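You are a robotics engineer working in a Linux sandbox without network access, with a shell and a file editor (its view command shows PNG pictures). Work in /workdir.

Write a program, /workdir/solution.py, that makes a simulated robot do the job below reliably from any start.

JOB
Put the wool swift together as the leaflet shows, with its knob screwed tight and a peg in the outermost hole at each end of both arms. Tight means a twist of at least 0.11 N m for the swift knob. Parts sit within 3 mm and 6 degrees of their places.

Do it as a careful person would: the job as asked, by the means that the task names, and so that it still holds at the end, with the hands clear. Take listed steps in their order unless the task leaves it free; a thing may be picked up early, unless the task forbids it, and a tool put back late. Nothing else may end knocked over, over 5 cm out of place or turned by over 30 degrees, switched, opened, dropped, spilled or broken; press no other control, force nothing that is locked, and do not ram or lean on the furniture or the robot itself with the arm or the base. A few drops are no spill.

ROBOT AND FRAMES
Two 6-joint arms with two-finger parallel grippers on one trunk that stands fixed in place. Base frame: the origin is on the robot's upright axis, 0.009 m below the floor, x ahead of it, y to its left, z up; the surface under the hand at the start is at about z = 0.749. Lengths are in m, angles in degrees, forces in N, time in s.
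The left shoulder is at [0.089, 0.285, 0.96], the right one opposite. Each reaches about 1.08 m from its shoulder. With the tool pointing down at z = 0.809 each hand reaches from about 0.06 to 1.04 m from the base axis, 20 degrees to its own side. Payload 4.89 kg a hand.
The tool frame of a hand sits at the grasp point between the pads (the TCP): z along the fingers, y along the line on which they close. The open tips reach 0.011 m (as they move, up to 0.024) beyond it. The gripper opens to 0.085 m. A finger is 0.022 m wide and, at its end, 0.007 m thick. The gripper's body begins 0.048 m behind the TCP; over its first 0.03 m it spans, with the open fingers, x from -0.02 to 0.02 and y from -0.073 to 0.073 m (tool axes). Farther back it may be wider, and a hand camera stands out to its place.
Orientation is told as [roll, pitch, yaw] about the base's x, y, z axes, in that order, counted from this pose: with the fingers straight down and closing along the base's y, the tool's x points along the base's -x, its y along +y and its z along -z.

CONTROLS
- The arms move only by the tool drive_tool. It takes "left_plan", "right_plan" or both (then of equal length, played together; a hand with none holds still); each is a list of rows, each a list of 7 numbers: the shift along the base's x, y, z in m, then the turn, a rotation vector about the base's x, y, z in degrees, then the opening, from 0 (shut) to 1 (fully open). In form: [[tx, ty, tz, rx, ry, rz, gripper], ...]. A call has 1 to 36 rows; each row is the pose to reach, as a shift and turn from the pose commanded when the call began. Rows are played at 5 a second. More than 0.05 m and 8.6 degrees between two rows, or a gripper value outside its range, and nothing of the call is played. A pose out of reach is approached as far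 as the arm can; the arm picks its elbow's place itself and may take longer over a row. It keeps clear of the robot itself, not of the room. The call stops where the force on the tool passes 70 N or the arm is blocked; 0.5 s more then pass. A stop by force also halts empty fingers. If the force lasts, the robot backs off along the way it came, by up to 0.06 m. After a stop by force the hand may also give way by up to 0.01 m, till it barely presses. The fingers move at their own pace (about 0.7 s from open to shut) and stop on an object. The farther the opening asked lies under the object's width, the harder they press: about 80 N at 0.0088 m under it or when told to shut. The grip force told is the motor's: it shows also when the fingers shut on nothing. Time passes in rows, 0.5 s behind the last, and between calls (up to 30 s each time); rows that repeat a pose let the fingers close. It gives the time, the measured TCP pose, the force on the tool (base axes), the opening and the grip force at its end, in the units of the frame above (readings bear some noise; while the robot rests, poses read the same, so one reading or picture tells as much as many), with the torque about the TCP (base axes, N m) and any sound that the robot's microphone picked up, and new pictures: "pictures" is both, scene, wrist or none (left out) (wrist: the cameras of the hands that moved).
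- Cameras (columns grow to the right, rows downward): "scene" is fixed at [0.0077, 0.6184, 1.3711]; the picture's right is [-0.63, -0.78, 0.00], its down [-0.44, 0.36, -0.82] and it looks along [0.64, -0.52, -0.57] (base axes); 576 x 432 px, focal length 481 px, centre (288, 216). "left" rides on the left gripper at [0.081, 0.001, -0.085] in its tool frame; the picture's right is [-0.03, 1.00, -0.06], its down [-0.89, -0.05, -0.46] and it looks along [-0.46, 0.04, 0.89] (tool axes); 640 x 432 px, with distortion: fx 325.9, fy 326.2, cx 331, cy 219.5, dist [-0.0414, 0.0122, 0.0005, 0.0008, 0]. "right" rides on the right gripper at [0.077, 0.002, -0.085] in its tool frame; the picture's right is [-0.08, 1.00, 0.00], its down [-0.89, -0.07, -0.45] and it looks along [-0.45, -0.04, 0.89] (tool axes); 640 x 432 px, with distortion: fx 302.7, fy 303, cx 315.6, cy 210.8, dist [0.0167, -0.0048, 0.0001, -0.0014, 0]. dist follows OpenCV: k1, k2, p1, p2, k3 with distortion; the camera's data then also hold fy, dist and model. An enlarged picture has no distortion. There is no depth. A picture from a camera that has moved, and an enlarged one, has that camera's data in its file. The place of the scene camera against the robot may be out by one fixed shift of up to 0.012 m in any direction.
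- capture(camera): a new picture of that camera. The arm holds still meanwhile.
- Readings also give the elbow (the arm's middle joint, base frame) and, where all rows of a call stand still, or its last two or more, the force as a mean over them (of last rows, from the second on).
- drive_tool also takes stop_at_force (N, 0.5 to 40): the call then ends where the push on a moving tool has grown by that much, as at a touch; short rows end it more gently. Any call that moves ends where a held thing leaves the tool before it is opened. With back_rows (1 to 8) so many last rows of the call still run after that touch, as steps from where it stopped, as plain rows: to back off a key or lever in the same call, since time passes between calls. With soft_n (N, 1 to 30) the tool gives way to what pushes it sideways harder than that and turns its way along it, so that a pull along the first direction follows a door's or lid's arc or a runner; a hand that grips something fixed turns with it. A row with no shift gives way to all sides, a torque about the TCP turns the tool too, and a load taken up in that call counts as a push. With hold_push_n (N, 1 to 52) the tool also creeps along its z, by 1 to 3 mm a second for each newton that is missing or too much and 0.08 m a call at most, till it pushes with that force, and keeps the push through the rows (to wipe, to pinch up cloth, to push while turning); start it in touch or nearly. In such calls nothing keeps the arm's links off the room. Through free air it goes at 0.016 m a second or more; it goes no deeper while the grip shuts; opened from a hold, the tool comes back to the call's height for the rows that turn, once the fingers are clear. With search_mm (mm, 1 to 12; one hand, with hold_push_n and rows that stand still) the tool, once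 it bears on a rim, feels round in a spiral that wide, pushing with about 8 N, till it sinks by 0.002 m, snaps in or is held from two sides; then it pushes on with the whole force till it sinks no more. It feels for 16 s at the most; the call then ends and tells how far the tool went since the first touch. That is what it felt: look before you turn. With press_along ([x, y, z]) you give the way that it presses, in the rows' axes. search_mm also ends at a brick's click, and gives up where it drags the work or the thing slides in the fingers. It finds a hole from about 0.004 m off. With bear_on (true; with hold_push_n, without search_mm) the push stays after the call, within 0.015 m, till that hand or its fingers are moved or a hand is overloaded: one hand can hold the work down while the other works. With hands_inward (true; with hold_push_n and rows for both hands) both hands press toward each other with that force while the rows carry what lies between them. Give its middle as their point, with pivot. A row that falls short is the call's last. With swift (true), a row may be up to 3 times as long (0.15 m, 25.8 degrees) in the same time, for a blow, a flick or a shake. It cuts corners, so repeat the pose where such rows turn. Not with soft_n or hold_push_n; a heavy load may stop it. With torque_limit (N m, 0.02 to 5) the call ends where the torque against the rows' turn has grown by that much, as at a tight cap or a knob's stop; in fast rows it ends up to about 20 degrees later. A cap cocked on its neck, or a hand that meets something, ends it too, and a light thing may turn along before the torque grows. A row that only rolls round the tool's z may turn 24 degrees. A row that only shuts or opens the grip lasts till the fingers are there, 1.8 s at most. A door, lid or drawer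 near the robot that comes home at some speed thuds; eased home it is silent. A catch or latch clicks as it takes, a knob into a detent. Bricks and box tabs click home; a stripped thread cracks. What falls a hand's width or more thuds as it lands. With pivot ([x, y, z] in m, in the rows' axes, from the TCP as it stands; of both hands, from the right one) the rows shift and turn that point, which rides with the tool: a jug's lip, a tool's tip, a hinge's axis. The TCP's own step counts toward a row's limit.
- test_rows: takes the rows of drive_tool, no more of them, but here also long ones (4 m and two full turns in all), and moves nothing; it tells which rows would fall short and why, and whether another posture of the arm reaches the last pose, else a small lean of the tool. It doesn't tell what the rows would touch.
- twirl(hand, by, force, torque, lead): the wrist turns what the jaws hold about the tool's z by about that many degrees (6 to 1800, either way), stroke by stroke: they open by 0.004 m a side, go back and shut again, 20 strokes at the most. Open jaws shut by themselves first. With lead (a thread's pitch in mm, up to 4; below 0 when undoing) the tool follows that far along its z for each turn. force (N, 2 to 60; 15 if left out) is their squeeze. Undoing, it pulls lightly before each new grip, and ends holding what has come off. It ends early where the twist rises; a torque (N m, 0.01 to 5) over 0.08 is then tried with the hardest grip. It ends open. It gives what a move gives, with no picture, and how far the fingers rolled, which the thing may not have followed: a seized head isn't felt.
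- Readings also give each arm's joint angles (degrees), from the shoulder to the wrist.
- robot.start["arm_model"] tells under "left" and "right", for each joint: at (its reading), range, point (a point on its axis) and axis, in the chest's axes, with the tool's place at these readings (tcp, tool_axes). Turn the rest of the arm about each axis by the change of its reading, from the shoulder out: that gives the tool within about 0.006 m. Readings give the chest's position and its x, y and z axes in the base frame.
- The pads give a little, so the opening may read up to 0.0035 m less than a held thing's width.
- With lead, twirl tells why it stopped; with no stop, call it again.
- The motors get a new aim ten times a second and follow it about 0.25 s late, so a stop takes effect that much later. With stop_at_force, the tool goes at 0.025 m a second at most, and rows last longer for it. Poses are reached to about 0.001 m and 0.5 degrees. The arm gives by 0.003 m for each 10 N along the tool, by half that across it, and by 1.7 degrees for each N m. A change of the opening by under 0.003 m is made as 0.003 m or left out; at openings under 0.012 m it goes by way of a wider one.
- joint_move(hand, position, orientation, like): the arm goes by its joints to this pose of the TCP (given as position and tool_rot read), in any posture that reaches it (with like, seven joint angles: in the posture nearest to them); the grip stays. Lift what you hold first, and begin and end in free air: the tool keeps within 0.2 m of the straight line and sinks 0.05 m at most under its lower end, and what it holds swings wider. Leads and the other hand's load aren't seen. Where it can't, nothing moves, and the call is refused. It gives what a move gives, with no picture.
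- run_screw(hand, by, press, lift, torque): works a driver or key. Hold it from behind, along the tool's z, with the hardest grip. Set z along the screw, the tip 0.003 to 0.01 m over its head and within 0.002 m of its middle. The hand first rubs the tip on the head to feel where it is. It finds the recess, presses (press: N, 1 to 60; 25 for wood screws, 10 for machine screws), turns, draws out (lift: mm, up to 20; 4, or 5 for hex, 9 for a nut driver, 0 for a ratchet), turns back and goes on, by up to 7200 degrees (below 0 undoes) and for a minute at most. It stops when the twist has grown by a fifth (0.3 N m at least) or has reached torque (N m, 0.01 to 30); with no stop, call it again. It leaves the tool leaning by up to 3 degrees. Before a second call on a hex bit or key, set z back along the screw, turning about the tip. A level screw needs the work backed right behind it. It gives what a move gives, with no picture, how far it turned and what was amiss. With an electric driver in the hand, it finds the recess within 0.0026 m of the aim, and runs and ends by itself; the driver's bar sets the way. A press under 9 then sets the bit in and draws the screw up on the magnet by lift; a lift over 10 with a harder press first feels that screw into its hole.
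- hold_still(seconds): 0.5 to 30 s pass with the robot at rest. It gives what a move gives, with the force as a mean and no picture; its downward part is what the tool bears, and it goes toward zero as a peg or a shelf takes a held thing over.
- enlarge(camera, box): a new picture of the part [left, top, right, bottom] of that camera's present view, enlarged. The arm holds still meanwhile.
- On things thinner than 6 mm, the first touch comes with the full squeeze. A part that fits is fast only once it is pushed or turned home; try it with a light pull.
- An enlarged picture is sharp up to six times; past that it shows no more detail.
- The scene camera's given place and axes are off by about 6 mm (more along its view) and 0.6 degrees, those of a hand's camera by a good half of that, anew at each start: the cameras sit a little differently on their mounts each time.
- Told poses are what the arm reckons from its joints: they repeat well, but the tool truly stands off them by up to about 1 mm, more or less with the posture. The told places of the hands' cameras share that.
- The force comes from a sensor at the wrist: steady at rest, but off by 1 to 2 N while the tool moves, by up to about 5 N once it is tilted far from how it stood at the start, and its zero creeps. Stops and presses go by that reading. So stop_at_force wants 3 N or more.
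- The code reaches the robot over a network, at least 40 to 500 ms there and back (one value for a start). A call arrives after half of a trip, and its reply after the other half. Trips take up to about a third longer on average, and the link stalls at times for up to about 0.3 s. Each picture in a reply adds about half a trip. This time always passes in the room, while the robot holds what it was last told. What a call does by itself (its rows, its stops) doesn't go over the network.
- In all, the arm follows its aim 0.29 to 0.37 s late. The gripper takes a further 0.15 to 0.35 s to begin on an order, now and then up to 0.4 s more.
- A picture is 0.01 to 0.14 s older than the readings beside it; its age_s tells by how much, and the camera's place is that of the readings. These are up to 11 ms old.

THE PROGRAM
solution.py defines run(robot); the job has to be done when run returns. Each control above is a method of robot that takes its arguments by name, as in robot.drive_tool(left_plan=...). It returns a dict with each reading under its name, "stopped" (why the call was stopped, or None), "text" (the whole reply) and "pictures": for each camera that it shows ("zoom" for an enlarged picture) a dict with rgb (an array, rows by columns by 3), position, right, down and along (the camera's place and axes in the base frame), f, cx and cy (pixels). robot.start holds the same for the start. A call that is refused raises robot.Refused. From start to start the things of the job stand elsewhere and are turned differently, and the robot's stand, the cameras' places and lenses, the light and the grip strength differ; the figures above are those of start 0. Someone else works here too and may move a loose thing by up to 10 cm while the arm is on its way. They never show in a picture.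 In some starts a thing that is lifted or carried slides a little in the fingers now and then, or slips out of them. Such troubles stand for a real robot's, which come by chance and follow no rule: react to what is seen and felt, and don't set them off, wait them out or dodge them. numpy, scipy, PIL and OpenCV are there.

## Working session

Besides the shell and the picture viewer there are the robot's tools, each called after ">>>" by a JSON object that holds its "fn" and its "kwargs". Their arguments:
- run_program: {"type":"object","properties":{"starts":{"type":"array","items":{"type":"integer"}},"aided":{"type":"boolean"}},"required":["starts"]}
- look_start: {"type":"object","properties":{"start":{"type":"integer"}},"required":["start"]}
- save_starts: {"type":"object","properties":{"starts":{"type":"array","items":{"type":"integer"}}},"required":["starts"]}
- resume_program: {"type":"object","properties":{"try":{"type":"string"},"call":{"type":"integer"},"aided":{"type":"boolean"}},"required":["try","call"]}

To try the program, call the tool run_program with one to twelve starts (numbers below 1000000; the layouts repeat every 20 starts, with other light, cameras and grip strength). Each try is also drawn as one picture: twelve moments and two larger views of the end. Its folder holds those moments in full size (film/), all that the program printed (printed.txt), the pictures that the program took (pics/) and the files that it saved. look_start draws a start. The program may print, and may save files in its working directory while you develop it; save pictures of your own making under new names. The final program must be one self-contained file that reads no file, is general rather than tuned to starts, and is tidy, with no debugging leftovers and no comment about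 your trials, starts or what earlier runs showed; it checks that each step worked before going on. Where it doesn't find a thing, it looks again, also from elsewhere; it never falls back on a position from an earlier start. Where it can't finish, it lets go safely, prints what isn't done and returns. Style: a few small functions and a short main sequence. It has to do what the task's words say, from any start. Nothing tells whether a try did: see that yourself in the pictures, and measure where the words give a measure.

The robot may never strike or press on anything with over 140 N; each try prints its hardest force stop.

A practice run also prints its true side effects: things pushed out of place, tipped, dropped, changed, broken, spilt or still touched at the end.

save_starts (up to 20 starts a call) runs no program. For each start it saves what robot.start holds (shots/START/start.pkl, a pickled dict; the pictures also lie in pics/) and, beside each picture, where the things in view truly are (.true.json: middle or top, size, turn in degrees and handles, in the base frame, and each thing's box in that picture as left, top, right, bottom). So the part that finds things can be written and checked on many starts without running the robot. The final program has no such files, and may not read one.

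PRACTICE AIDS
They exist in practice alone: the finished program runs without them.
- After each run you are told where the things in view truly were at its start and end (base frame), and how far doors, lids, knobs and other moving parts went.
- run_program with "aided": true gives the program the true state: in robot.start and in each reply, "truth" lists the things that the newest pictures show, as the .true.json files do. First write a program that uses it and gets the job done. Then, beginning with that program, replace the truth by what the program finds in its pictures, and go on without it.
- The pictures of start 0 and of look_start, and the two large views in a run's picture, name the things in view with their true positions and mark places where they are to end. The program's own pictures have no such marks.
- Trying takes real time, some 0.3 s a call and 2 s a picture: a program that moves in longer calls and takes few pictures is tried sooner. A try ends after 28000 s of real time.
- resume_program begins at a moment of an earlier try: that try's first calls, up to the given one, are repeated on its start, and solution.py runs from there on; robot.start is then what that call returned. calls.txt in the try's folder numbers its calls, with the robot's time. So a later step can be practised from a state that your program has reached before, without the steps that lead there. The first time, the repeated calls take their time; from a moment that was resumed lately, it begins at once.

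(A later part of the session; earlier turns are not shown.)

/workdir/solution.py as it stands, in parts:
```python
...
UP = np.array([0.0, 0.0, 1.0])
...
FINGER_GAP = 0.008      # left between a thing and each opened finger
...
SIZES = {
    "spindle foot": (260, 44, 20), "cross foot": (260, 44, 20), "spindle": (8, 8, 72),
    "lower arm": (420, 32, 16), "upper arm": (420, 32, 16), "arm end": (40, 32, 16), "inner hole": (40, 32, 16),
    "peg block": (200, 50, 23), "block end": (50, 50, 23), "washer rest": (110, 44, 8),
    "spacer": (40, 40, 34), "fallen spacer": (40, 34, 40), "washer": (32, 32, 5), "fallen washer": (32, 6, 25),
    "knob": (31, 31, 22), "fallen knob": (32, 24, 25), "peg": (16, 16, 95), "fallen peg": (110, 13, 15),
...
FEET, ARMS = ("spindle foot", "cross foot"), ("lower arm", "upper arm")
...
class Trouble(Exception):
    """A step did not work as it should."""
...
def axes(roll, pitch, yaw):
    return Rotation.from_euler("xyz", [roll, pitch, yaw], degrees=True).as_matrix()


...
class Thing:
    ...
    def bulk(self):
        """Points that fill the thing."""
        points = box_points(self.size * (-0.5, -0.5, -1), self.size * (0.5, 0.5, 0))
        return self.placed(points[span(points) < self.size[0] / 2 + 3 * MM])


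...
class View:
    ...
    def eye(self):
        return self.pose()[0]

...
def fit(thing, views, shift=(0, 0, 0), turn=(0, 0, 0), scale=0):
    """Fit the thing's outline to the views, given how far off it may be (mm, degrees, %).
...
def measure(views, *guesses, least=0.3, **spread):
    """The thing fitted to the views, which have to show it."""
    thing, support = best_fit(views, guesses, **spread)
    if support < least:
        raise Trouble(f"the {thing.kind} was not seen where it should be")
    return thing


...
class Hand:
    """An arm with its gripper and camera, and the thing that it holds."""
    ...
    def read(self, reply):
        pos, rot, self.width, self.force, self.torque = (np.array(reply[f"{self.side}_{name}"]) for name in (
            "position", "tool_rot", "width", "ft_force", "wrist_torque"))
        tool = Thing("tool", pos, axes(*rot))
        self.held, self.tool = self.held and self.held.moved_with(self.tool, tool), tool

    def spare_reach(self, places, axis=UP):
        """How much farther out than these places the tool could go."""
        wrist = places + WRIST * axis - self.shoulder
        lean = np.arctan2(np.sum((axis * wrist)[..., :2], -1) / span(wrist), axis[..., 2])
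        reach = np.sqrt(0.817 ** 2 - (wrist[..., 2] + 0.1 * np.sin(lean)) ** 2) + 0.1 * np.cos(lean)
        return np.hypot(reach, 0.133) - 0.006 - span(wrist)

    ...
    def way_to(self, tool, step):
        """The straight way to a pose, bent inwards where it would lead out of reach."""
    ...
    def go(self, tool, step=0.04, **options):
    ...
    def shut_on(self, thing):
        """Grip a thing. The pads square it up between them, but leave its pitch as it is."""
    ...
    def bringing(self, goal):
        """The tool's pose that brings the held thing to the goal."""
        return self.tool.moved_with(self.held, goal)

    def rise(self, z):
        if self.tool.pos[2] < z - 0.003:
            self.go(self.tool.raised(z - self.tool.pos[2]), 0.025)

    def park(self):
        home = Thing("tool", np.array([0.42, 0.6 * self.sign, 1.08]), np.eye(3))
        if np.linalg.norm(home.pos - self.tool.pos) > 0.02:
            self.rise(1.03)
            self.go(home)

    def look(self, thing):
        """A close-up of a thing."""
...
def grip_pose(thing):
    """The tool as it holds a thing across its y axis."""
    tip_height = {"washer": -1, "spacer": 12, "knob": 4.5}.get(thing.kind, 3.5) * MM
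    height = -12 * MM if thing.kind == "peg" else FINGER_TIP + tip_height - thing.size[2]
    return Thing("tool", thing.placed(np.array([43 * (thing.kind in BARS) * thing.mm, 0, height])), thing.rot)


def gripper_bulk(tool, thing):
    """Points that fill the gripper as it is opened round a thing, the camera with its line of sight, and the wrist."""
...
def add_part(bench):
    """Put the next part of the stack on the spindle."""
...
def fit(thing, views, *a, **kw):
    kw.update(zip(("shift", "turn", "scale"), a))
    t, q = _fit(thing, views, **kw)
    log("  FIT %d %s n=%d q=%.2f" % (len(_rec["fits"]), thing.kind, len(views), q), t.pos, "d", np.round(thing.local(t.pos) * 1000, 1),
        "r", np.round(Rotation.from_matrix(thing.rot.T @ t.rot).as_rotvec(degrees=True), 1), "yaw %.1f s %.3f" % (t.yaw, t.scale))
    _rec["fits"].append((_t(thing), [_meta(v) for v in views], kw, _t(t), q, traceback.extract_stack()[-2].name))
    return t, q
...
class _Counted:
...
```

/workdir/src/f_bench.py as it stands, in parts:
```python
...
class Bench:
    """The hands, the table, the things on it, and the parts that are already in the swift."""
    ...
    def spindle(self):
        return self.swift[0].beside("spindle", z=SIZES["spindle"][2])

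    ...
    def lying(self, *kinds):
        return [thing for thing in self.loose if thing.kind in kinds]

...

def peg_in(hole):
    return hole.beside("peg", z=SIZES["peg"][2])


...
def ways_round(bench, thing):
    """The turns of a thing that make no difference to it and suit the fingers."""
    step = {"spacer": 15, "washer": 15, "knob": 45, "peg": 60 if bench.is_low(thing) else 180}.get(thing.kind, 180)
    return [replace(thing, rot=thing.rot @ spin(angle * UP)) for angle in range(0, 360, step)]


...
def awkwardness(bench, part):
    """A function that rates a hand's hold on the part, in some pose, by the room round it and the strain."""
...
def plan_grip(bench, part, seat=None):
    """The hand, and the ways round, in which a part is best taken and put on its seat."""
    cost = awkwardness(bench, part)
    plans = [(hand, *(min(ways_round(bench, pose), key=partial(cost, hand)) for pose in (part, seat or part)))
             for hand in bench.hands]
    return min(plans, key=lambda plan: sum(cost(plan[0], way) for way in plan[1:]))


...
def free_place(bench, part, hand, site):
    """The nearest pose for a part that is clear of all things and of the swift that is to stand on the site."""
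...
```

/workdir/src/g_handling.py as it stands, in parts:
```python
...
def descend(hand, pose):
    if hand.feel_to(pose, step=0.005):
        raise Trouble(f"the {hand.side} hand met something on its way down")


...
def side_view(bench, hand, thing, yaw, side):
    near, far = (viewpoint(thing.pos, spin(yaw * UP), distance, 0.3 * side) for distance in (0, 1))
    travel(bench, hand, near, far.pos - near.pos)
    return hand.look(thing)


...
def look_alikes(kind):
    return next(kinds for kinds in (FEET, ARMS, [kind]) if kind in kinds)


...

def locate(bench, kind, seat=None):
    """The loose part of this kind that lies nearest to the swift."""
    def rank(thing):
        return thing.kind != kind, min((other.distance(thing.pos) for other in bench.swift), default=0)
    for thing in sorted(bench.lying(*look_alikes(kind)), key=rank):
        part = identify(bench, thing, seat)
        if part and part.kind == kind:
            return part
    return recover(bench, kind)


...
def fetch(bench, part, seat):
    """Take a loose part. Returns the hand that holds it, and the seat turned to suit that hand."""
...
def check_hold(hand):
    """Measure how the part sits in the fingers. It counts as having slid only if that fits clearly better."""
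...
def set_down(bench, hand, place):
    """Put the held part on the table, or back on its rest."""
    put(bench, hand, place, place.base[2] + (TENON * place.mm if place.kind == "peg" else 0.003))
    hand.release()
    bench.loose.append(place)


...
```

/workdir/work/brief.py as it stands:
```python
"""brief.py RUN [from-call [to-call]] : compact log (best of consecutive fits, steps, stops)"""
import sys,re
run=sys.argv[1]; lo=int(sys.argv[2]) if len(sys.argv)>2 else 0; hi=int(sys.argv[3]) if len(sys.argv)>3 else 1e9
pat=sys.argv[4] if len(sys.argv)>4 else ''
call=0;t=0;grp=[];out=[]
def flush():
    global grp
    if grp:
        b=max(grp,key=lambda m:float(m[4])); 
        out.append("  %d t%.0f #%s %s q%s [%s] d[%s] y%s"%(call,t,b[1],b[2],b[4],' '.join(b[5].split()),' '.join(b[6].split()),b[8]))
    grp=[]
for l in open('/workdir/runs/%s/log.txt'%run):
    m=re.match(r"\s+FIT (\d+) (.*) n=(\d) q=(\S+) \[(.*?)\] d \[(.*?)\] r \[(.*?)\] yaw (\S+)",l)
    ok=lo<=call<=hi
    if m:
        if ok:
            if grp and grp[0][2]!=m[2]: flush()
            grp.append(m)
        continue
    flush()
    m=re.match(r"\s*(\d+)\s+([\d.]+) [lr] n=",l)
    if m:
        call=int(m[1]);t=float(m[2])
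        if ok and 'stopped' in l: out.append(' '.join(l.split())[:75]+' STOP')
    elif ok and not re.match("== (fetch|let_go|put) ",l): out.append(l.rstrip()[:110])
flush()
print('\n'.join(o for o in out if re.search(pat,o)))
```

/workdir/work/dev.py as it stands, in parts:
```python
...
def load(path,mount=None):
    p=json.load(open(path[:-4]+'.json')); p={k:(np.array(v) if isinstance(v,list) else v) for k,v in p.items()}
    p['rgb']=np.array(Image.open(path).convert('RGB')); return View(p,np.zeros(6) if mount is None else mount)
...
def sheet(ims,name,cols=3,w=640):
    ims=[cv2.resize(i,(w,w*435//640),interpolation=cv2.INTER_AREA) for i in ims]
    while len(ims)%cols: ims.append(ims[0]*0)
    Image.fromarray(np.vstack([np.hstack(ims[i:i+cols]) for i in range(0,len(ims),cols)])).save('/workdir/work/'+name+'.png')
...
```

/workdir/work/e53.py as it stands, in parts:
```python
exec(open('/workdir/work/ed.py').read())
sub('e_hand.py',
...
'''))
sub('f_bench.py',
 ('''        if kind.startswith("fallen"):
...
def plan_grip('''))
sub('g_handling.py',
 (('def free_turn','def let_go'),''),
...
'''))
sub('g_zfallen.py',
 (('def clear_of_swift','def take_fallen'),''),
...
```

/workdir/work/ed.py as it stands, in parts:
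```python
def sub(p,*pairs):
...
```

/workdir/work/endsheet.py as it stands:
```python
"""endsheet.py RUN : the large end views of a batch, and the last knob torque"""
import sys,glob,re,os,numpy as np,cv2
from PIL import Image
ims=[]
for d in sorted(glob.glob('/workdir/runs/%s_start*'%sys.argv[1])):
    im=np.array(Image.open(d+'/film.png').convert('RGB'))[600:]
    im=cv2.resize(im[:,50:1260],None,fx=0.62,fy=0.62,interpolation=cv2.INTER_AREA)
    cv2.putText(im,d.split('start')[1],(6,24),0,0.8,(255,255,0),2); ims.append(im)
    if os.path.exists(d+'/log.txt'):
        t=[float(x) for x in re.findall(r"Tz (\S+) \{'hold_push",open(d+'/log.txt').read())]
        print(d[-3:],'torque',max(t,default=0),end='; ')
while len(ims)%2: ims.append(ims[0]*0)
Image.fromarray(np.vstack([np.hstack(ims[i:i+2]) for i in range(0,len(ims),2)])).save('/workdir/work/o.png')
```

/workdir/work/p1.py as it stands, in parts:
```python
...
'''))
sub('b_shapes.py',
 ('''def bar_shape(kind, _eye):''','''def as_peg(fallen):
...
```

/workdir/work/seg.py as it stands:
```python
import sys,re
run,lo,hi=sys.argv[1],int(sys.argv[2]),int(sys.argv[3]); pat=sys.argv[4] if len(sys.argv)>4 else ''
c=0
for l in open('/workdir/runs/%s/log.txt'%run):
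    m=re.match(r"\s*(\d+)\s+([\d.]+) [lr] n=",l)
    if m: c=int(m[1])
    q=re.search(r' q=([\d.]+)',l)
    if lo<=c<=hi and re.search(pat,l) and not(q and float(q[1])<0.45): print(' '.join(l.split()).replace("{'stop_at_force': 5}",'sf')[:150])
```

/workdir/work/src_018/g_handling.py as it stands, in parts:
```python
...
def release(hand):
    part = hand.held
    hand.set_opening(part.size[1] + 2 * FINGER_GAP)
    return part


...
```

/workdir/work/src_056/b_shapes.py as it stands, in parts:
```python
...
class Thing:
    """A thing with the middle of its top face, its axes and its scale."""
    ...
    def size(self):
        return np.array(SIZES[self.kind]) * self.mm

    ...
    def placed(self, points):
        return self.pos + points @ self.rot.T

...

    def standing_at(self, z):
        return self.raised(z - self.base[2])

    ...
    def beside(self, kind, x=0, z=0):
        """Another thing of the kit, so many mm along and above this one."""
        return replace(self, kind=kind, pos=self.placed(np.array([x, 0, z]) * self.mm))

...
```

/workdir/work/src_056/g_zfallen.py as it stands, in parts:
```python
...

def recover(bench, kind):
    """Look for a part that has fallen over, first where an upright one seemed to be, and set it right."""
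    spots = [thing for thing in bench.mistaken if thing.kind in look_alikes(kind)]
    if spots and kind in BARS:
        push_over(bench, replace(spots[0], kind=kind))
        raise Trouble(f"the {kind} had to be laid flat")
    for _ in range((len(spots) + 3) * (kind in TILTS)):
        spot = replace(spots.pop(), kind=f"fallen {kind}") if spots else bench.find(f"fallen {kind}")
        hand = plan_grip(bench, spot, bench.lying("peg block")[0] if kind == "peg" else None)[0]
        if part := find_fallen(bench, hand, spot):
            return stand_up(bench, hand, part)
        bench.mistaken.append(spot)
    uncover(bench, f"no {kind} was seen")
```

>>> {"fn": "run_program", "kwargs": {"starts": [137,140,145,146,147,148,149,150,151,152,157,162]}}

```text
start 137: the program ran to its end; ended at 1665 s after 692 calls; force stops 0; side effects: none; picture: runs/057_start137/film.png
truly, at the start (base frame, m): 
truly, at the end (base frame, m): swift spindle foot middle [0.66, -0.183, 0.788], turned 130.0 degrees; swift cross foot middle [0.66, -0.183, 0.75], turned 40.0 degrees; swift spacer middle [0.66, -0.183, 0.779], turned -12.0 degrees; swift arm middle [0.661, -0.183, 0.81], turned 176.0 degrees; swift arm middle [0.661, -0.183, 0.81], turned 86.0 degrees; swift washer middle [0.66, -0.183, 0.821], turned 60.0 degrees; swift washer middle [0.66, -0.183, 0.799], turned -179.0 degrees; swift peg middle [0.462, -0.167, 0.86], turned -130.0 degrees; swift peg middle [0.675, 0.017, 0.86], turned -1.0 degrees; swift peg middle [0.861, -0.198, 0.86], turned -169.0 degrees; swift knob middle [0.66, -0.183, 0.837], turned 127.0 degrees; washer rest middle [0.701, 0.589, 0.751], turned -81.0 degrees; swift peg block middle [0.809, -0.07, 0.752],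 turned -69.0 degrees
calls 692 real 2037 s cpu 75

start 140: the program ran to its end; ended at 1227 s after 596 calls; force stops 0; side effects: none; picture: runs/057_start140/film.png
truly, at the start (base frame, m): swift spindle foot middle [0.688, 0.1, 0.794], turned -26.0 degrees; swift cross foot middle [0.519, -0.234, 0.759], turned -66.0 degrees; swift spacer middle [0.565, 0.293, 0.765], turned -63.0 degrees; swift arm middle [0.518, 0.228, 0.757], turned -87.0 degrees; swift arm middle [0.431, 0.226, 0.757], turned -77.0 degrees; swift washer middle [0.67, 0.458, 0.767], turned 47.0 degrees; swift washer middle [0.713, 0.418, 0.767], turned -151.0 degrees; swift peg middle [0.72, -0.071, 0.81], turned 72.0 degrees; swift peg middle [0.742, -0.115, 0.81], turned 171.0 degrees; swift peg middle [0.764, -0.159, 0.81], turned 30.0 degrees; swift peg middle [0.785, -0.203, 0.81], turned -33.0 degrees; swift knob middle [0.448, -0.024, 0.76], turned -113.0 degrees; washer rest middle [0.691, 0.438, 0.759], turned -43.0 degrees; swift peg block middle [0.753, -0.137, 0.76], turned -64.0 degrees
truly, at the end (base frame, m): swift spindle foot middle [0.587, -0.208, 0.794], turned -68.0 degrees; swift cross foot middle [0.587, -0.208, 0.759], turned 23.0 degrees; swift spacer middle [0.587, -0.208, 0.785], turned -117.0 degrees; swift arm middle [0.587, -0.209, 0.814], turned 158.0 degrees; swift arm middle [0.587, -0.209, 0.814], turned -111.0 degrees; swift washer middle [0.586, -0.208, 0.824], turned 11.0 degrees; swift washer middle [0.587, -0.208, 0.804], turned -174.0 degrees; swift peg middle [0.52, -0.382, 0.861], turned 24.0 degrees; swift peg middle [0.76, -0.277, 0.861], turned -90.0 degrees; swift peg middle [0.654, -0.035, 0.861], turned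 45.0 degrees; swift peg middle [0.414, -0.14, 0.861], turned 11.0 degrees; swift knob middle [0.587, -0.208, 0.839], turned 87.0 degrees; washer rest middle [0.691, 0.438, 0.759], turned -43.0 degrees; swift peg block middle [0.753, -0.137, 0.76], turned -64.0 degrees
calls 596 real 1609 s cpu 69

start 145: the program ran to its end; ended at 1247 s after 603 calls; force stops 0; side effects: none; picture: runs/057_start145/film.png
truly, at the start (base frame, m): 
truly, at the end (base frame, m): swift spindle foot middle [0.602, -0.119, 0.777], turned -176.0 degrees; swift cross foot middle [0.602, -0.119, 0.744], turned 95.0 degrees; swift spacer middle [0.603, -0.119, 0.769], turned 126.0 degrees; swift arm middle [0.603, -0.119, 0.797], turned -130.0 degrees; swift arm middle [0.603, -0.119, 0.796], turned -40.0 degrees; swift washer middle [0.602, -0.119, 0.806], turned 22.0 degrees; swift washer middle [0.602, -0.119, 0.787], turned 167.0 degrees; swift peg middle [0.716, 0.017, 0.841], turned -115.0 degrees; swift peg middle [0.739, -0.232, 0.841], turned 16.0 degrees; swift peg middle [0.466, -0.006, 0.841], turned -171.0 degrees; swift peg middle [0.49, -0.255, 0.841], turned 144.0 degrees; swift knob middle [0.602, -0.119, 0.82], turned -90.0 degrees; swift peg block middle [0.817, -0.374, 0.745], turned -97.0 degrees
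calls 603 real 1575 s cpu 66

start 146: the program ran to its end; ended at 1349 s after 686 calls; force stops 0; side effects: none; picture: runs/057_start146/film.png
truly, at the start (base frame, m): 
truly, at the end (base frame, m): swift spindle foot middle [0.634, -0.017, 0.79], turned -131.0 degrees; swift cross foot middle [0.634, -0.017, 0.753], turned 140.0 degrees; swift spacer middle [0.634, -0.017, 0.781], turned 68.0 degrees; swift arm middle [0.634, -0.017, 0.811], turned 95.0 degrees; swift arm middle [0.634, -0.017, 0.811], turned -175.0 degrees; swift washer middle [0.634, -0.017, 0.821], turned 61.0 degrees; swift washer middle [0.634, -0.017, 0.8], turned -15.0 degrees; swift peg middle [0.651, -0.21, 0.859], turned -160.0 degrees; swift peg middle [0.827, -0.001, 0.859], turned -150.0 degrees; swift peg middle [0.442, -0.033, 0.859], turned 113.0 degrees; swift peg middle [0.618, 0.175, 0.859], turned 83.0 degrees; swift knob middle [0.634, -0.017, 0.837], turned 51.0 degrees; washer rest middle [0.851, 0.445, 0.754], turned -77.0 degrees
calls 686 real 1842 s cpu 70

start 147: the program ran to its end; ended at 1331 s after 637 calls; force stops 0; side effects: none; picture: runs/057_start147/film.png
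truly, at the start (base frame, m): 
truly, at the end (base frame, m): swift spindle foot middle [0.659, -0.126, 0.789], turned 132.0 degrees; swift cross foot middle [0.659, -0.126, 0.752], turned -138.0 degrees; swift spacer middle [0.659, -0.126, 0.78], turned 10.0 degrees; swift arm middle [0.659, -0.126, 0.81], turned 177.0 degrees; swift arm middle [0.659, -0.126, 0.81], turned -93.0 degrees; swift washer middle [0.66, -0.126, 0.82], turned 38.0 degrees; swift washer middle [0.659, -0.126, 0.799], turned 11.0 degrees; swift peg middle [0.851, -0.136, 0.858], turned -170.0 degrees; swift peg middle [0.668, 0.066, 0.858], turned 165.0 degrees; swift peg middle [0.65, -0.318, 0.858], turned -175.0 degrees; swift peg middle [0.467, -0.117, 0.858], turned 166.0 degrees; swift knob middle [0.659, -0.126, 0.836], turned -177.0 degrees; washer rest middle [0.78, 0.394, 0.753], turned -58.0 degrees
calls 637 real 1662 s cpu 67

start 148: the program ran to its end; ended at 1407 s after 704 calls; force stops 0; side effects: none; picture: runs/057_start148/film.png
truly, at the start (base frame, m): 
truly, at the end (base frame, m): swift spindle foot middle [0.622, -0.096, 0.783], turned -42.0 degrees; swift cross foot middle [0.622, -0.096, 0.749], turned -131.0 degrees; swift spacer middle [0.622, -0.096, 0.775], turned 39.0 degrees; swift arm middle [0.622, -0.096, 0.803], turned 5.0 degrees; swift arm middle [0.622, -0.096, 0.803], turned 95.0 degrees; swift washer middle [0.622, -0.096, 0.813], turned -114.0 degrees; swift washer middle [0.622, -0.096, 0.793], turned 64.0 degrees; swift peg middle [0.803, -0.081, 0.849], turned 80.0 degrees; swift peg middle [0.638, -0.277, 0.848], turned -154.0 degrees; swift peg middle [0.605, 0.086, 0.848], turned 64.0 degrees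; swift peg middle [0.441, -0.111, 0.849], turned -69.0 degrees; swift knob middle [0.622, -0.096, 0.828], turned -108.0 degrees; washer rest middle [0.699, 0.369, 0.749], turned -140.0 degrees; swift peg block middle [0.8, -0.213, 0.75], turned -84.0 degrees
calls 704 real 1818 s cpu 76

start 149: the program ran to its end; ended at 1597 s after 714 calls; force stops 0; side effects: none; picture: runs/057_start149/film.png
truly, at the start (base frame, m): 
truly, at the end (base frame, m): swift spindle foot middle [0.665, -0.136, 0.779], turned 161.0 degrees; swift cross foot middle [0.665, -0.136, 0.742], turned 72.0 degrees; swift spacer middle [0.665, -0.137, 0.77], turned -33.0 degrees; swift arm middle [0.666, -0.136, 0.801], turned -153.0 degrees; swift arm middle [0.666, -0.137, 0.801], turned -63.0 degrees; swift washer middle [0.665, -0.136, 0.812], turned -96.0 degrees; swift washer middle [0.665, -0.137, 0.79], turned -111.0 degrees; swift peg middle [0.842, -0.045, 0.85], turned 136.0 degrees; swift peg middle [0.757, -0.313, 0.85], turned 22.0 degrees; swift peg middle [0.49, -0.228, 0.85], turned -106.0 degrees; swift knob middle [0.665, -0.136, 0.827], turned -21.0 degrees; swift peg block middle [0.837, -0.407, 0.743], turned -116.0 degrees; washer rest middle [0.792, 0.195, 0.742], turned -97.0 degrees
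218 sound thud
Trouble: the washer slipped out of the fingers.
calls 714 real 2006 s cpu 79

start 150: the program ran to its end; ended at 1273 s after 683 calls; force stops 0; side effects: none; picture: runs/057_start150/film.png
truly, at the start (base frame, m): 
truly, at the end (base frame, m): swift spindle foot middle [0.658, -0.136, 0.779], turned 128.0 degrees; swift cross foot middle [0.658, -0.136, 0.742], turned -142.0 degrees; swift spacer middle [0.658, -0.136, 0.77], turned -101.0 degrees; swift arm middle [0.658, -0.135, 0.801], turned 174.0 degrees; swift arm middle [0.658, -0.135, 0.801], turned -97.0 degrees; swift washer middle [0.659, -0.136, 0.812], turned 47.0 degrees; swift washer middle [0.658, -0.136, 0.79], turned 49.0 degrees; swift peg middle [0.855, -0.157, 0.85], turned 8.0 degrees; swift peg middle [0.681, 0.06, 0.85], turned -127.0 degrees; swift peg middle [0.636, -0.332, 0.85], turned -49.0 degrees; swift peg middle [0.462, -0.113, 0.85], turned 28.0 degrees; swift knob middle [0.658, -0.136, 0.827], turned -112.0 degrees; swift peg block middle [0.744, -0.401, 0.743], turned -91.0 degrees; washer rest middle [0.912, 0.274, 0.742], turned -85.0 degrees
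Trouble: the spacer was not seen where it should be.
calls 683 real 1480 s cpu 74

start 151: the program ran to its end; ended at 1204 s after 622 calls; force stops 0; side effects: none; picture: runs/057_start151/film.png
truly, at the start (base frame, m): 
truly, at the end (base frame, m): swift spindle foot middle [0.659, -0.095, 0.796], turned -178.0 degrees; swift cross foot middle [0.659, -0.095, 0.758], turned 92.0 degrees; swift spacer middle [0.66, -0.096, 0.786], turned -139.0 degrees; swift arm middle [0.659, -0.095, 0.817], turned -132.0 degrees; swift arm middle [0.659, -0.095, 0.817], turned 138.0 degrees; swift washer middle [0.659, -0.096, 0.828], turned -89.0 degrees; swift washer middle [0.659, -0.096, 0.806], turned -136.0 degrees; swift peg middle [0.791, 0.052, 0.866], turned -85.0 degrees; swift peg middle [0.806, -0.227, 0.866], turned -37.0 degrees; swift peg middle [0.513, 0.037, 0.866], turned 33.0 degrees; swift peg middle [0.527, -0.241, 0.866], turned 64.0 degrees; swift knob middle [0.659, -0.095, 0.843], turned -15.0 degrees; washer rest middle [0.761, 0.319, 0.759], turned -102.0 degrees; swift peg block middle [0.722, -0.368, 0.76], turned -108.0 degrees
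calls 622 real 1579 s cpu 70

start 152: the program ran to its end; ended at 1276 s after 680 calls; force stops 0; side effects: none; picture: runs/057_start152/film.png
truly, at the start (base frame, m): 
truly, at the end (base frame, m): swift spindle foot middle [0.539, -0.233, 0.785], turned 132.0 degrees; swift cross foot middle [0.539, -0.233, 0.752], turned 43.0 degrees; swift spacer middle [0.539, -0.233, 0.777], turned -163.0 degrees; swift arm middle [0.539, -0.233, 0.804], turned 177.0 degrees; swift arm middle [0.539, -0.233, 0.804], turned -93.0 degrees; swift washer middle [0.539, -0.233, 0.814], turned 30.0 degrees; swift washer middle [0.539, -0.232, 0.795], turned 74.0 degrees; swift peg middle [0.529, -0.409, 0.848], turned 139.0 degrees; swift peg middle [0.363, -0.222, 0.849], turned -109.0 degrees; swift peg middle [0.55, -0.056, 0.848], turned 64.0 degrees; swift peg middle [0.716, -0.243, 0.849], turned 72.0 degrees; swift knob middle [0.539, -0.233, 0.828], turned -67.0 degrees; swift peg block middle [0.716, -0.494, 0.753], turned -134.0 degrees; washer rest middle [0.763, 0.164, 0.752], turned -84.0 degrees
Trouble: the cross foot was not seen where it should be.
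calls 680 real 1960 s cpu 85

start 157: the program ran to its end; ended at 1316 s after 708 calls; force stops 0; side effects: none; picture: runs/057_start157/film.png
truly, at the start (base frame, m): 
truly, at the end (base frame, m): swift spindle foot middle [0.66, -0.185, 0.788], turned 130.0 degrees; swift cross foot middle [0.66, -0.185, 0.75], turned 41.0 degrees; swift spacer middle [0.66, -0.185, 0.779], turned -46.0 degrees; swift arm middle [0.66, -0.185, 0.81], turned 175.0 degrees; swift arm middle [0.66, -0.185, 0.81], turned 85.0 degrees; swift washer middle [0.66, -0.185, 0.821], turned 137.0 degrees; swift peg middle [0.461, -0.168, 0.86], turned 156.0 degrees; swift peg middle [0.677, 0.015, 0.86], turned 12.0 degrees; swift peg middle [0.644, -0.385, 0.86], turned -80.0 degrees; swift peg middle [0.86, -0.202, 0.86], turned -170.0 degrees; swift knob middle [0.66, -0.185, 0.837], turned 127.0 degrees; swift peg block middle [0.809, -0.07, 0.752], turned -69.0 degrees
302 sound thud
Trouble: the washer slipped out of the fingers.
calls 708 real 1829 s cpu 78

start 162: the program ran to its end; ended at 1239 s after 615 calls; force stops 0; side effects: none; picture: runs/057_start162/film.png
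truly, at the start (base frame, m): 
truly, at the end (base frame, m): swift spindle foot middle [0.681, -0.144, 0.797], turned 124.0 degrees; swift cross foot middle [0.681, -0.144, 0.758], turned 34.0 degrees; swift spacer middle [0.681, -0.144, 0.787], turned 43.0 degrees; swift arm middle [0.682, -0.144, 0.819], turned -11.0 degrees; swift arm middle [0.677, 0.237, 0.756], turned -98.0 degrees; swift washer middle [0.885, 0.352, 0.767], turned 143.0 degrees; swift washer middle [0.681, -0.144, 0.808], turned -108.0 degrees; swift peg middle [0.864, -0.289, 0.815], turned -136.0 degrees; swift peg middle [0.837, -0.335, 0.815], turned -59.0 degrees; swift peg middle [0.809, -0.381, 0.815], turned -147.0 degrees; swift peg middle [0.781, -0.428, 0.815], turned -26.0 degrees; swift knob middle [0.929, 0.162, 0.759], turned -5.0 degrees; swift peg block middle [0.823, -0.358, 0.76], turned -121.0 degrees; washer rest middle [0.874, 0.321, 0.759], turned -109.0 degrees
235 sound thud
Trouble: the upper arm slipped out of the fingers.
Trouble: no upper arm was seen.
Trouble: no upper arm was seen.
Trouble: no upper arm was seen.
Trouble: no upper arm was seen.
Trouble: no upper arm was seen.
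Trouble: no upper arm was seen.
Trouble: no upper arm was seen.
Trouble: no upper arm was seen.
Trouble: no upper arm was seen.
Trouble: no upper arm was seen.
Trouble: no upper arm was seen.
Not done:
- fit the upper arm
- fit the washer
- fit the knob
- tighten the knob
- set all four pegs
calls 615 real 1142 s cpu 99
```

```bash
cd /workdir && python work/brief.py 057_start162 222 335 | cut -c1-120 | head -50; python work/seg.py 057_start162 230 237 | cut -c1-150; python work/endsheet.py 057
```

```text
  224 t486 #71 lower arm q0.79 [0.6819 -0.1433 0.8275] d[0.4 0.5 -0.3] y-10.6
== turn_arms call 225
== add_part call 225
== locate upper arm upper arm call 225
  228 t493 #72 lower arm q0.47 [0.6239 0.2458 0.7644] d[0.4 -0.2 -0.1] y82.9
  228 t493 #73 upper arm q0.91 [0.6239 0.2453 0.7644] d[-0.2 -0.2 -0.1] y82.9
  231 t502 #74 upper arm q1.00 [0.6238 0.245 0.7644] d[-0.3 0.1 0.] y82.9
   SOUND thud
235 510.1 l n=9 [0.6298 0.2905 0.9403] [-0.5, 0.1, 82.9] w0.0 F [ 0.1 0.2 - STOP
!! TROUBLE in add_part the upper arm slipped out of the fingers
== survey 0.04 call 237
  MAP lower arm [ 0.6825 -0.1454  0.8275] yaw 169
  MAP upper arm [0.6762 0.237  0.7641] yaw 82
  MAP peg block [ 0.82   -0.356   0.7716] yaw 61
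  MAP washer [0.887  0.352  0.7523] yaw 3
  MAP knob [0.9289 0.162  0.7705] yaw 0
== add_part call 265
== locate upper arm upper arm call 265
  268 t575 #75 lower arm q0.83 [0.6776 0.2375 0.7644] d[0.7 -1.3 0.3] y81.8
  268 t575 #76 upper arm q0.50 [0.6772 0.235 0.7644] d[-1.8 -1.3 0.3] y81.8
== turn_arms 0 call 269
!! TROUBLE in locate no upper arm was seen
!! TROUBLE in add_part no upper arm was seen
== survey -0.04 call 271
  MAP lower arm [ 0.6845 -0.1458  0.8275] yaw 169
  MAP upper arm [0.6762 0.237  0.7641] yaw 82
  MAP peg block [ 0.821  -0.3583  0.7716] yaw 59
  MAP washer [0.887  0.352  0.7523] yaw -1
  MAP knob [0.9289 0.162  0.7705] yaw -4
== add_part call 299
== locate upper arm upper arm call 299
  302 t639 #77 lower arm q0.79 [0.6777 0.238 0.7638] d[1.2 -1.4 -0.3] y81.8
  302 t639 #78 upper arm q0.55 [0.6773 0.2354 0.7638] d[-1.4 -1.4 -0.3] y81.8
== turn_arms 40 call 303
!! TROUBLE in locate no upper arm was seen
!! TROUBLE in add_part no upper arm was seen
== survey 0.02 call 305
  MAP lower arm [ 0.6845 -0.1459  0.8275] yaw 170
  MAP upper arm [0.6762 0.237  0.7641] yaw 82
  MAP peg block [ 0.821  -0.3583  0.7716] yaw 59
  MAP washer [0.887  0.352  0.7523] yaw 4
  MAP knob [0.9289 0.162  0.7705] yaw -4
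== add_part call 333
== locate upper arm upper arm call 333
230 496.2 l n=4 [0.6295 0.291 0.9178] [0.4, 0.1, 82.5] w50.0 F [-0.3 0. 0.2] Tz 0.01
231 502.3 l n=25 [0.6302 0.2913 0.8005] [0.2, -0.1, 82.9] w50.0 F [-0.3 0. 0.9] Tz 0.02 sf
FIT 74 upper arm n=1 q=1.00 [0.6238 0.245 0.7644] d [-0.3 0.1 0. ] r [ 0. 0. -0.] yaw 82.9 s 1.073
233 505.5 l n=7 [0.6295 0.2901 0.7751] [-0.5, 0.1, 82.9] w50.0 F [-0.6 0.5 0.6] Tz 0.02 sf
234 507.7 l n=4 [0.6292 0.29 0.7743] [-0.5, 0.1, 82.9] w34.4 F [-0.6 0.6 0.8] Tz 0.02
SOUND thud
235 510.1 l n=9 [0.6298 0.2905 0.9403] [-0.5, 0.1, 82.9] w0.0 F [ 0.1 0.2 -0.4] Tz 0.01 stopped in row 8 (left hand): the held thing left the tool; th
!! TROUBLE in add_part the upper arm slipped out of the fingers
== let_go call 235
236 512.6 l n=4 [0.6297 0.2905 0.9403] [-0.5, 0.1, 82.9] w50.0 F [-0.2 0.2 -0.3] Tz 0.02
237 514.5 r n=4 [ 0.4204 -0.6001 1.0796] [0.0, 0.0, -0.3] w59.6 F [ 0.1 1.7 -0.2] Tz 0.0
== survey 0.04 call 237
137 torque 0.27; 140 torque 0.38; 145 torque 0.46; 146 torque 0.5; 147 torque 0.47; 148 torque 0.42; 149 torque 0.62; 150 torque 0.38; 151 torque 0.31; 152 torque 0.35; 157 torque 0.32; 162 torque 0; 
```

View /workdir/runs/057_start162/film.png

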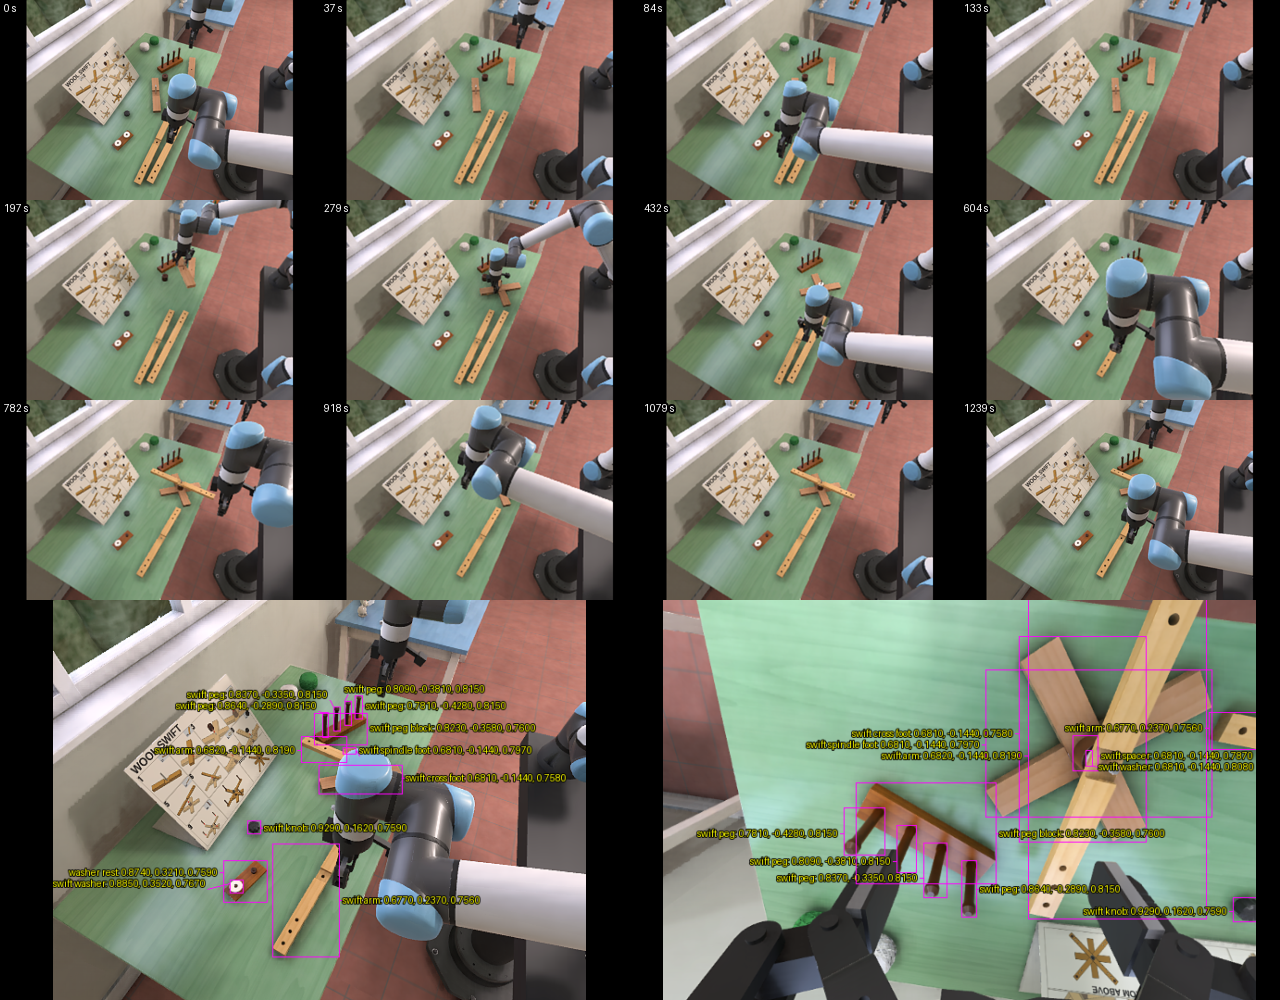

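```bash
cd /workdir && cp -r src work/src_057 && python - <<'EOF'
exec(open('work/ed.py').read())
sub('b_shapes.py',('''    def standing_at(self, z):
''','''    def drawn_back(self, distance):
        """The thing moved along its own z axis."""
        return replace(self, pos=self.placed(distance * UP))

    def standing_at(self, z):
'''))
sub('f_bench.py',('''        return self.swift[0].beside("spindle", z=SIZES["spindle"][2])''','''        return spindle_of(self.swift[0])'''),
('''def peg_in(hole):
''','''def spindle_of(foot):
    return foot.beside("spindle", z=SIZES["spindle"][2])


def peg_in(hole):
'''))
sub('g_handling.py',('''def locate(bench, kind, seat=None):
''','''def has_spindle(bench, foot):
    """Tell the spindle foot from a cross foot that lies upside down."""
    hand, way, _ = plan_grip(bench, foot)
    tip = spindle_of(foot)
    return fit(tip, [side_view(bench, hand, tip, way.yaw, 1)], shift=(3, 3, 0))[1] > 0.5


def locate(bench, kind, seat=None):
'''),
('''        if part and part.kind == kind:
''','''        if part and part.kind == kind and (kind != "spindle foot" or has_spindle(bench, part)):
'''))
sub('g_zfallen.py',('''def recover(bench, kind):
''','''def hand_over(bench, giver, taker, kind):
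    """Pass a bar between level hands, high over the table. The taker sees its other face, as this kind of bar."""
    middle = np.array([0.6, 0, bench.level + 0.34])
    giver.rise(middle[2])
    giver.go(giver.bringing(replace(giver.held, pos=middle, rot=axes(90, 0, -30 - 90 * giver.sign))))
    check_hold(giver)
    bar = replace(giver.held, kind=kind, pos=giver.held.base, rot=giver.held.rot @ axes(0, 180, 0))
    taker.opening = bar.size[1] + 2 * FINGER_GAP
    taker.go(grip_pose(bar).drawn_back(0.12))
    descend(taker, grip_pose(bar).drawn_back(0.03))
    bar = measure([taker.look(bar)], bar, shift=(3, 3, 1), turn=(1, 1, 1))
    descend(taker, grip_pose(bar))
    taker.shut_on(bar)
    giver.release()
    giver.go(giver.tool.drawn_back(0.12))


def turn_over(bench, bar, kind):
    """Make a bar that has landed upside down this kind of bar again."""
    giver = plan_grip(bench, bar)[0]
    taker = next(hand for hand in bench.hands if hand is not giver)
    place = free_place(bench, bar, taker, (bench.swift + bench.lying("spindle foot"))[0])
    place = min(ways_round(bench, replace(place, kind=kind)), key=partial(awkwardness(bench, bar), taker))
    fetch(bench, bar, None)
    hand_over(bench, giver, taker, kind)
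    bench.taken_from = place
    set_down(bench, taker, place)


def recover(bench, kind):
'''),
('''        raise Trouble(f"the {kind} had to be laid flat")
''','''        raise Trouble(f"the {kind} had to be laid flat")
    if kind in ("cross foot", *ARMS):
        turn_over(bench, bench.lying(*look_alikes(kind))[-1], kind)
        raise Trouble(f"the {kind} had to be turned over")
'''))
EOF
cat > work/t30.py <<'EOF'
_run0 = run
def run(robot):
    """practice only: empty-handed rehearsal of the meeting poses"""
    robot = _Counted(robot)
    bench = Bench(robot); bench.level = 0.745
    for h in bench.hands: h.park()
    from PIL import Image
    n = 0
    def snap():
        nonlocal n
        Image.fromarray(robot.capture(camera="scene")["pictures"]["scene"]["rgb"]).save(f"s{n}.png"); n += 1
    for giver, taker in (bench.hands, bench.hands[::-1]):
        try:
            bar = Thing("upper arm", np.array([0.6, 0, bench.level + 0.34]), axes(90, 0, -30 - 90 * giver.sign))
            giver.go(grip_pose(bar)); snap()
            bar = replace(bar, pos=bar.base, rot=bar.rot @ axes(0, 180, 0))
            taker.go(grip_pose(bar).drawn_back(0.12)); snap()
            descend(taker, grip_pose(bar)); snap()
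            print([h.reply[h.side + "_joint angles"] for h in (giver, taker)])
            giver.go(giver.tool.drawn_back(0.12))
        except (Trouble, robot.Refused) as t: print("T", t, giver.reply["stopped"], taker.reply["stopped"])
        giver.park(); taker.park()
EOF
sh build.sh; python work/names.py; cat work/t30.py >> solution.py
```

```text
1640 solution.py
undefined set()
unused set() {'_', '_eye'}
long [1584, 1585, 1593, 1628, 1632, 1638, 1640]
```

>>> {"fn": "run_program", "kwargs": {"starts": [136], "aided": true}}

```text
start 136: the program ran to its end; ended at 57 s after 18 calls; force stops 0; side effects: none; picture: runs/058_start136/film.png
truly, at the start (base frame, m): 
truly, at the end (base frame, m): 
T the right hand met something on its way down None stopped in row 27 (right hand): the force on the tool changed by as much as was asked (hand on the other arm); the commanded pose now lies on the row's line, as far along as the tool got
[[12.1, 69.5, 0.0, 9.2, -11.3, 48.1, -89.9], [30.4, 30.7, 0.0, 119.8, 240.6, 90.7, -89.9]]
```

```bash
cd /workdir && grep -v TRUTH runs/058_start136/log.txt | tr -s ' ' | cut -c1-140; python - <<'EOF'
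exec(open('/workdir/work/dev.py').read())
sheet([np.array(Image.open(f)) for f in sorted(glob.glob('runs/058_start136/s?.png'))][1:],'o',2,560)
EOF
```

```text
 1 3.1 l n=12 [0.4198 0.5999 1.08 ] [-0.1, 0.0, 0.0] w85.1 F [0.1 1.2 0. ] Tz -0.01 
 2 5.2 r n=7 [ 0.4196 -0.6 1.0804] [0.1, -0.1, 0.0] w85.1 F [-0.5 -0.1 0.2] Tz 0.01 
 3 10.2 l n=22 [ 0.568 -0.0316 1.0846] [90.2, -0.1, -119.9] w85.1 F [1.5 2.5 0. ] Tz -0.5 
 5 14.9 r n=18 [ 0.6216 -0.1078 1.0853] [90.0, -0.2, 60.1] w85.1 F [ 1.8 0.4 -1.2] Tz 0.15 
 7 21.0 r n=28 [ 0.595 -0.0257 1.0849] [90.0, -0.2, 60.2] w85.1 F [ 2.6 0.3 -1.1] Tz 0.19 {'stop_at_force': 5} stopped in row 27 (right hand
 8 26.0 l n=22 [0.4194 0.6013 1.0803] [-0.3, 0.1, -0.2] w85.1 F [-0.2 0.2 -0.1] Tz 0.0 
 9 30.2 r n=17 [ 0.4201 -0.6004 1.0793] [-0.1, -0.4, -0.3] w85.1 F [-0.6 0. -0.1] Tz 0.01 
 10 34.6 r n=18 [ 0.5868 -0.0045 1.0854] [90.0, 0.1, 60.3] w85.1 F [ 2.7 -0.6 -0.4] Tz 0.09 
 12 39.9 l n=22 [0.4504 0.036 1.0844] [90.2, -0.1, -120.2] w85.1 F [2. 2.4 0.5] Tz -0.54 
 14 46.0 l n=26 [ 0.5556 -0.0235 1.0852] [90.2, -0.1, -119.8] w85.1 F [1.2 2.6 0.9] Tz -0.47 {'stop_at_force': 5} 
 16 47.9 r n=5 [ 0.618 -0.1046 1.0857] [90.0, 0.1, 60.2] w85.1 F [ 1.8 0.2 -0.7] Tz 0.14 
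 17 51.8 r n=16 [ 0.4194 -0.6 1.0803] [0.1, -0.2, 0.0] w85.1 F [-1.1 0.1 0.7] Tz 0.01 
 18 56.7 l n=21 [0.4194 0.6006 1.08 ] [-0.2, -0.2, -0.2] w85.1 F [-0.3 0.8 -0.7] Tz -0.01 
```

View /workdir/work/o.png

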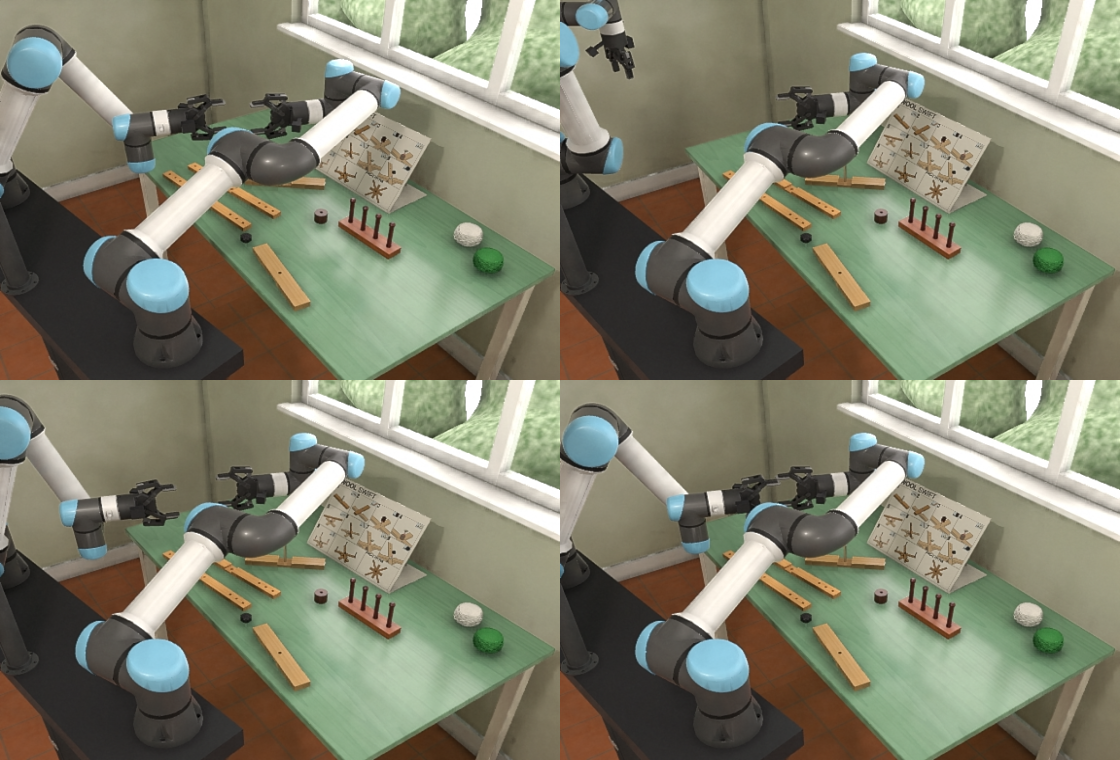

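```bash
cd /workdir && python - <<'EOF'
exec(open('work/ed.py').read())
sub('g_zfallen.py',('np.array([0.6, 0, bench.level + 0.34])','np.array([0.52, -0.03, bench.level + 0.3])'),
('-30 - 90 * giver.sign','-45 - 90 * giver.sign'),
('grip_pose(bar).drawn_back(0.12)','grip_pose(bar).drawn_back(0.08)'),('giver.tool.drawn_back(0.12)','giver.tool.drawn_back(0.08)'))
exec(open('/workdir/work/dev.py').read())
st=pickle.load(open('shots/17/start.pkl','rb'))
class R_: start=st
H=[Hand(R_,'left'),Hand(R_,'right')]
for giver,taker in (H,H[::-1]):
    bar=Thing("upper arm",np.array([0.52,-0.03,1.045]),axes(90,0,-45-90*giver.sign),1.08)
    g=grip_pose(bar); b2=replace(bar,pos=bar.base,rot=bar.rot@axes(0,180,0)); t=grip_pose(b2)
    print([round(float(h.spare_reach(p.drawn_back(0.08).pos,p.rot[:,2])),3) for h,p in ((giver,g),(taker,t))])
    # clearance of the taker on its way from its parking place
    taker.tool=Thing("tool",np.array([0.42,0.6*taker.sign,1.08]),np.eye(3))
    tree=cKDTree(np.vstack([bar.bulk(),gripper_bulk(g,bar)[:-12]]))
    print(np.round([tree.query(gripper_bulk(Thing("tool",r[:3],axes(*r[3:])),bar)[:-12])[0].min() for r in taker.way_to(t.drawn_back(0.08),0.04)],2), tree.query(gripper_bulk(t,bar)[:-12])[0].min())
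EOF
cat > work/flip_hook.py <<'EOF'
_setup0 = set_up_foot
_flipped = []
def set_up_foot(bench):
    """practice only: first turn one bar upside down, as a fall may do"""
    if not _flipped:
        kind = ("cross foot", "lower arm", "upper arm")[int(bench.hands[0].first_tool.pos[0] * 1e4 + 0.5) % 3]
        _flipped.append(kind); print("flipping the", kind)
        turn_over(bench, locate(bench, kind), next(k for k in look_alikes(kind) if k != kind))
        raise Trouble("flipped for practice")
    _setup0(bench)
def assemble(bench):
    if not bench.swift: set_up_foot(bench)
    while len(bench.swift) < 6: add_part(bench)
EOF
sh build.sh; cat work/flip_hook.py >> solution.py
```

```text
[0.508, 0.04]
[0.34 0.31 0.29 0.27 0.24 0.21 0.19 0.17 0.15 0.14 0.13 0.11 0.1  0.09 0.08 0.07 0.07] 0.0018273343906308646
[0.049, 0.525]
[0.45 0.42 0.39 0.37 0.35 0.33 0.32 0.31 0.31 0.31 0.29 0.27 0.25 0.23 0.21 0.19 0.17 0.15 0.13 0.11 0.1  0.08 0.07 0.07] 0.0018273343906308897
1640 solution.py
```

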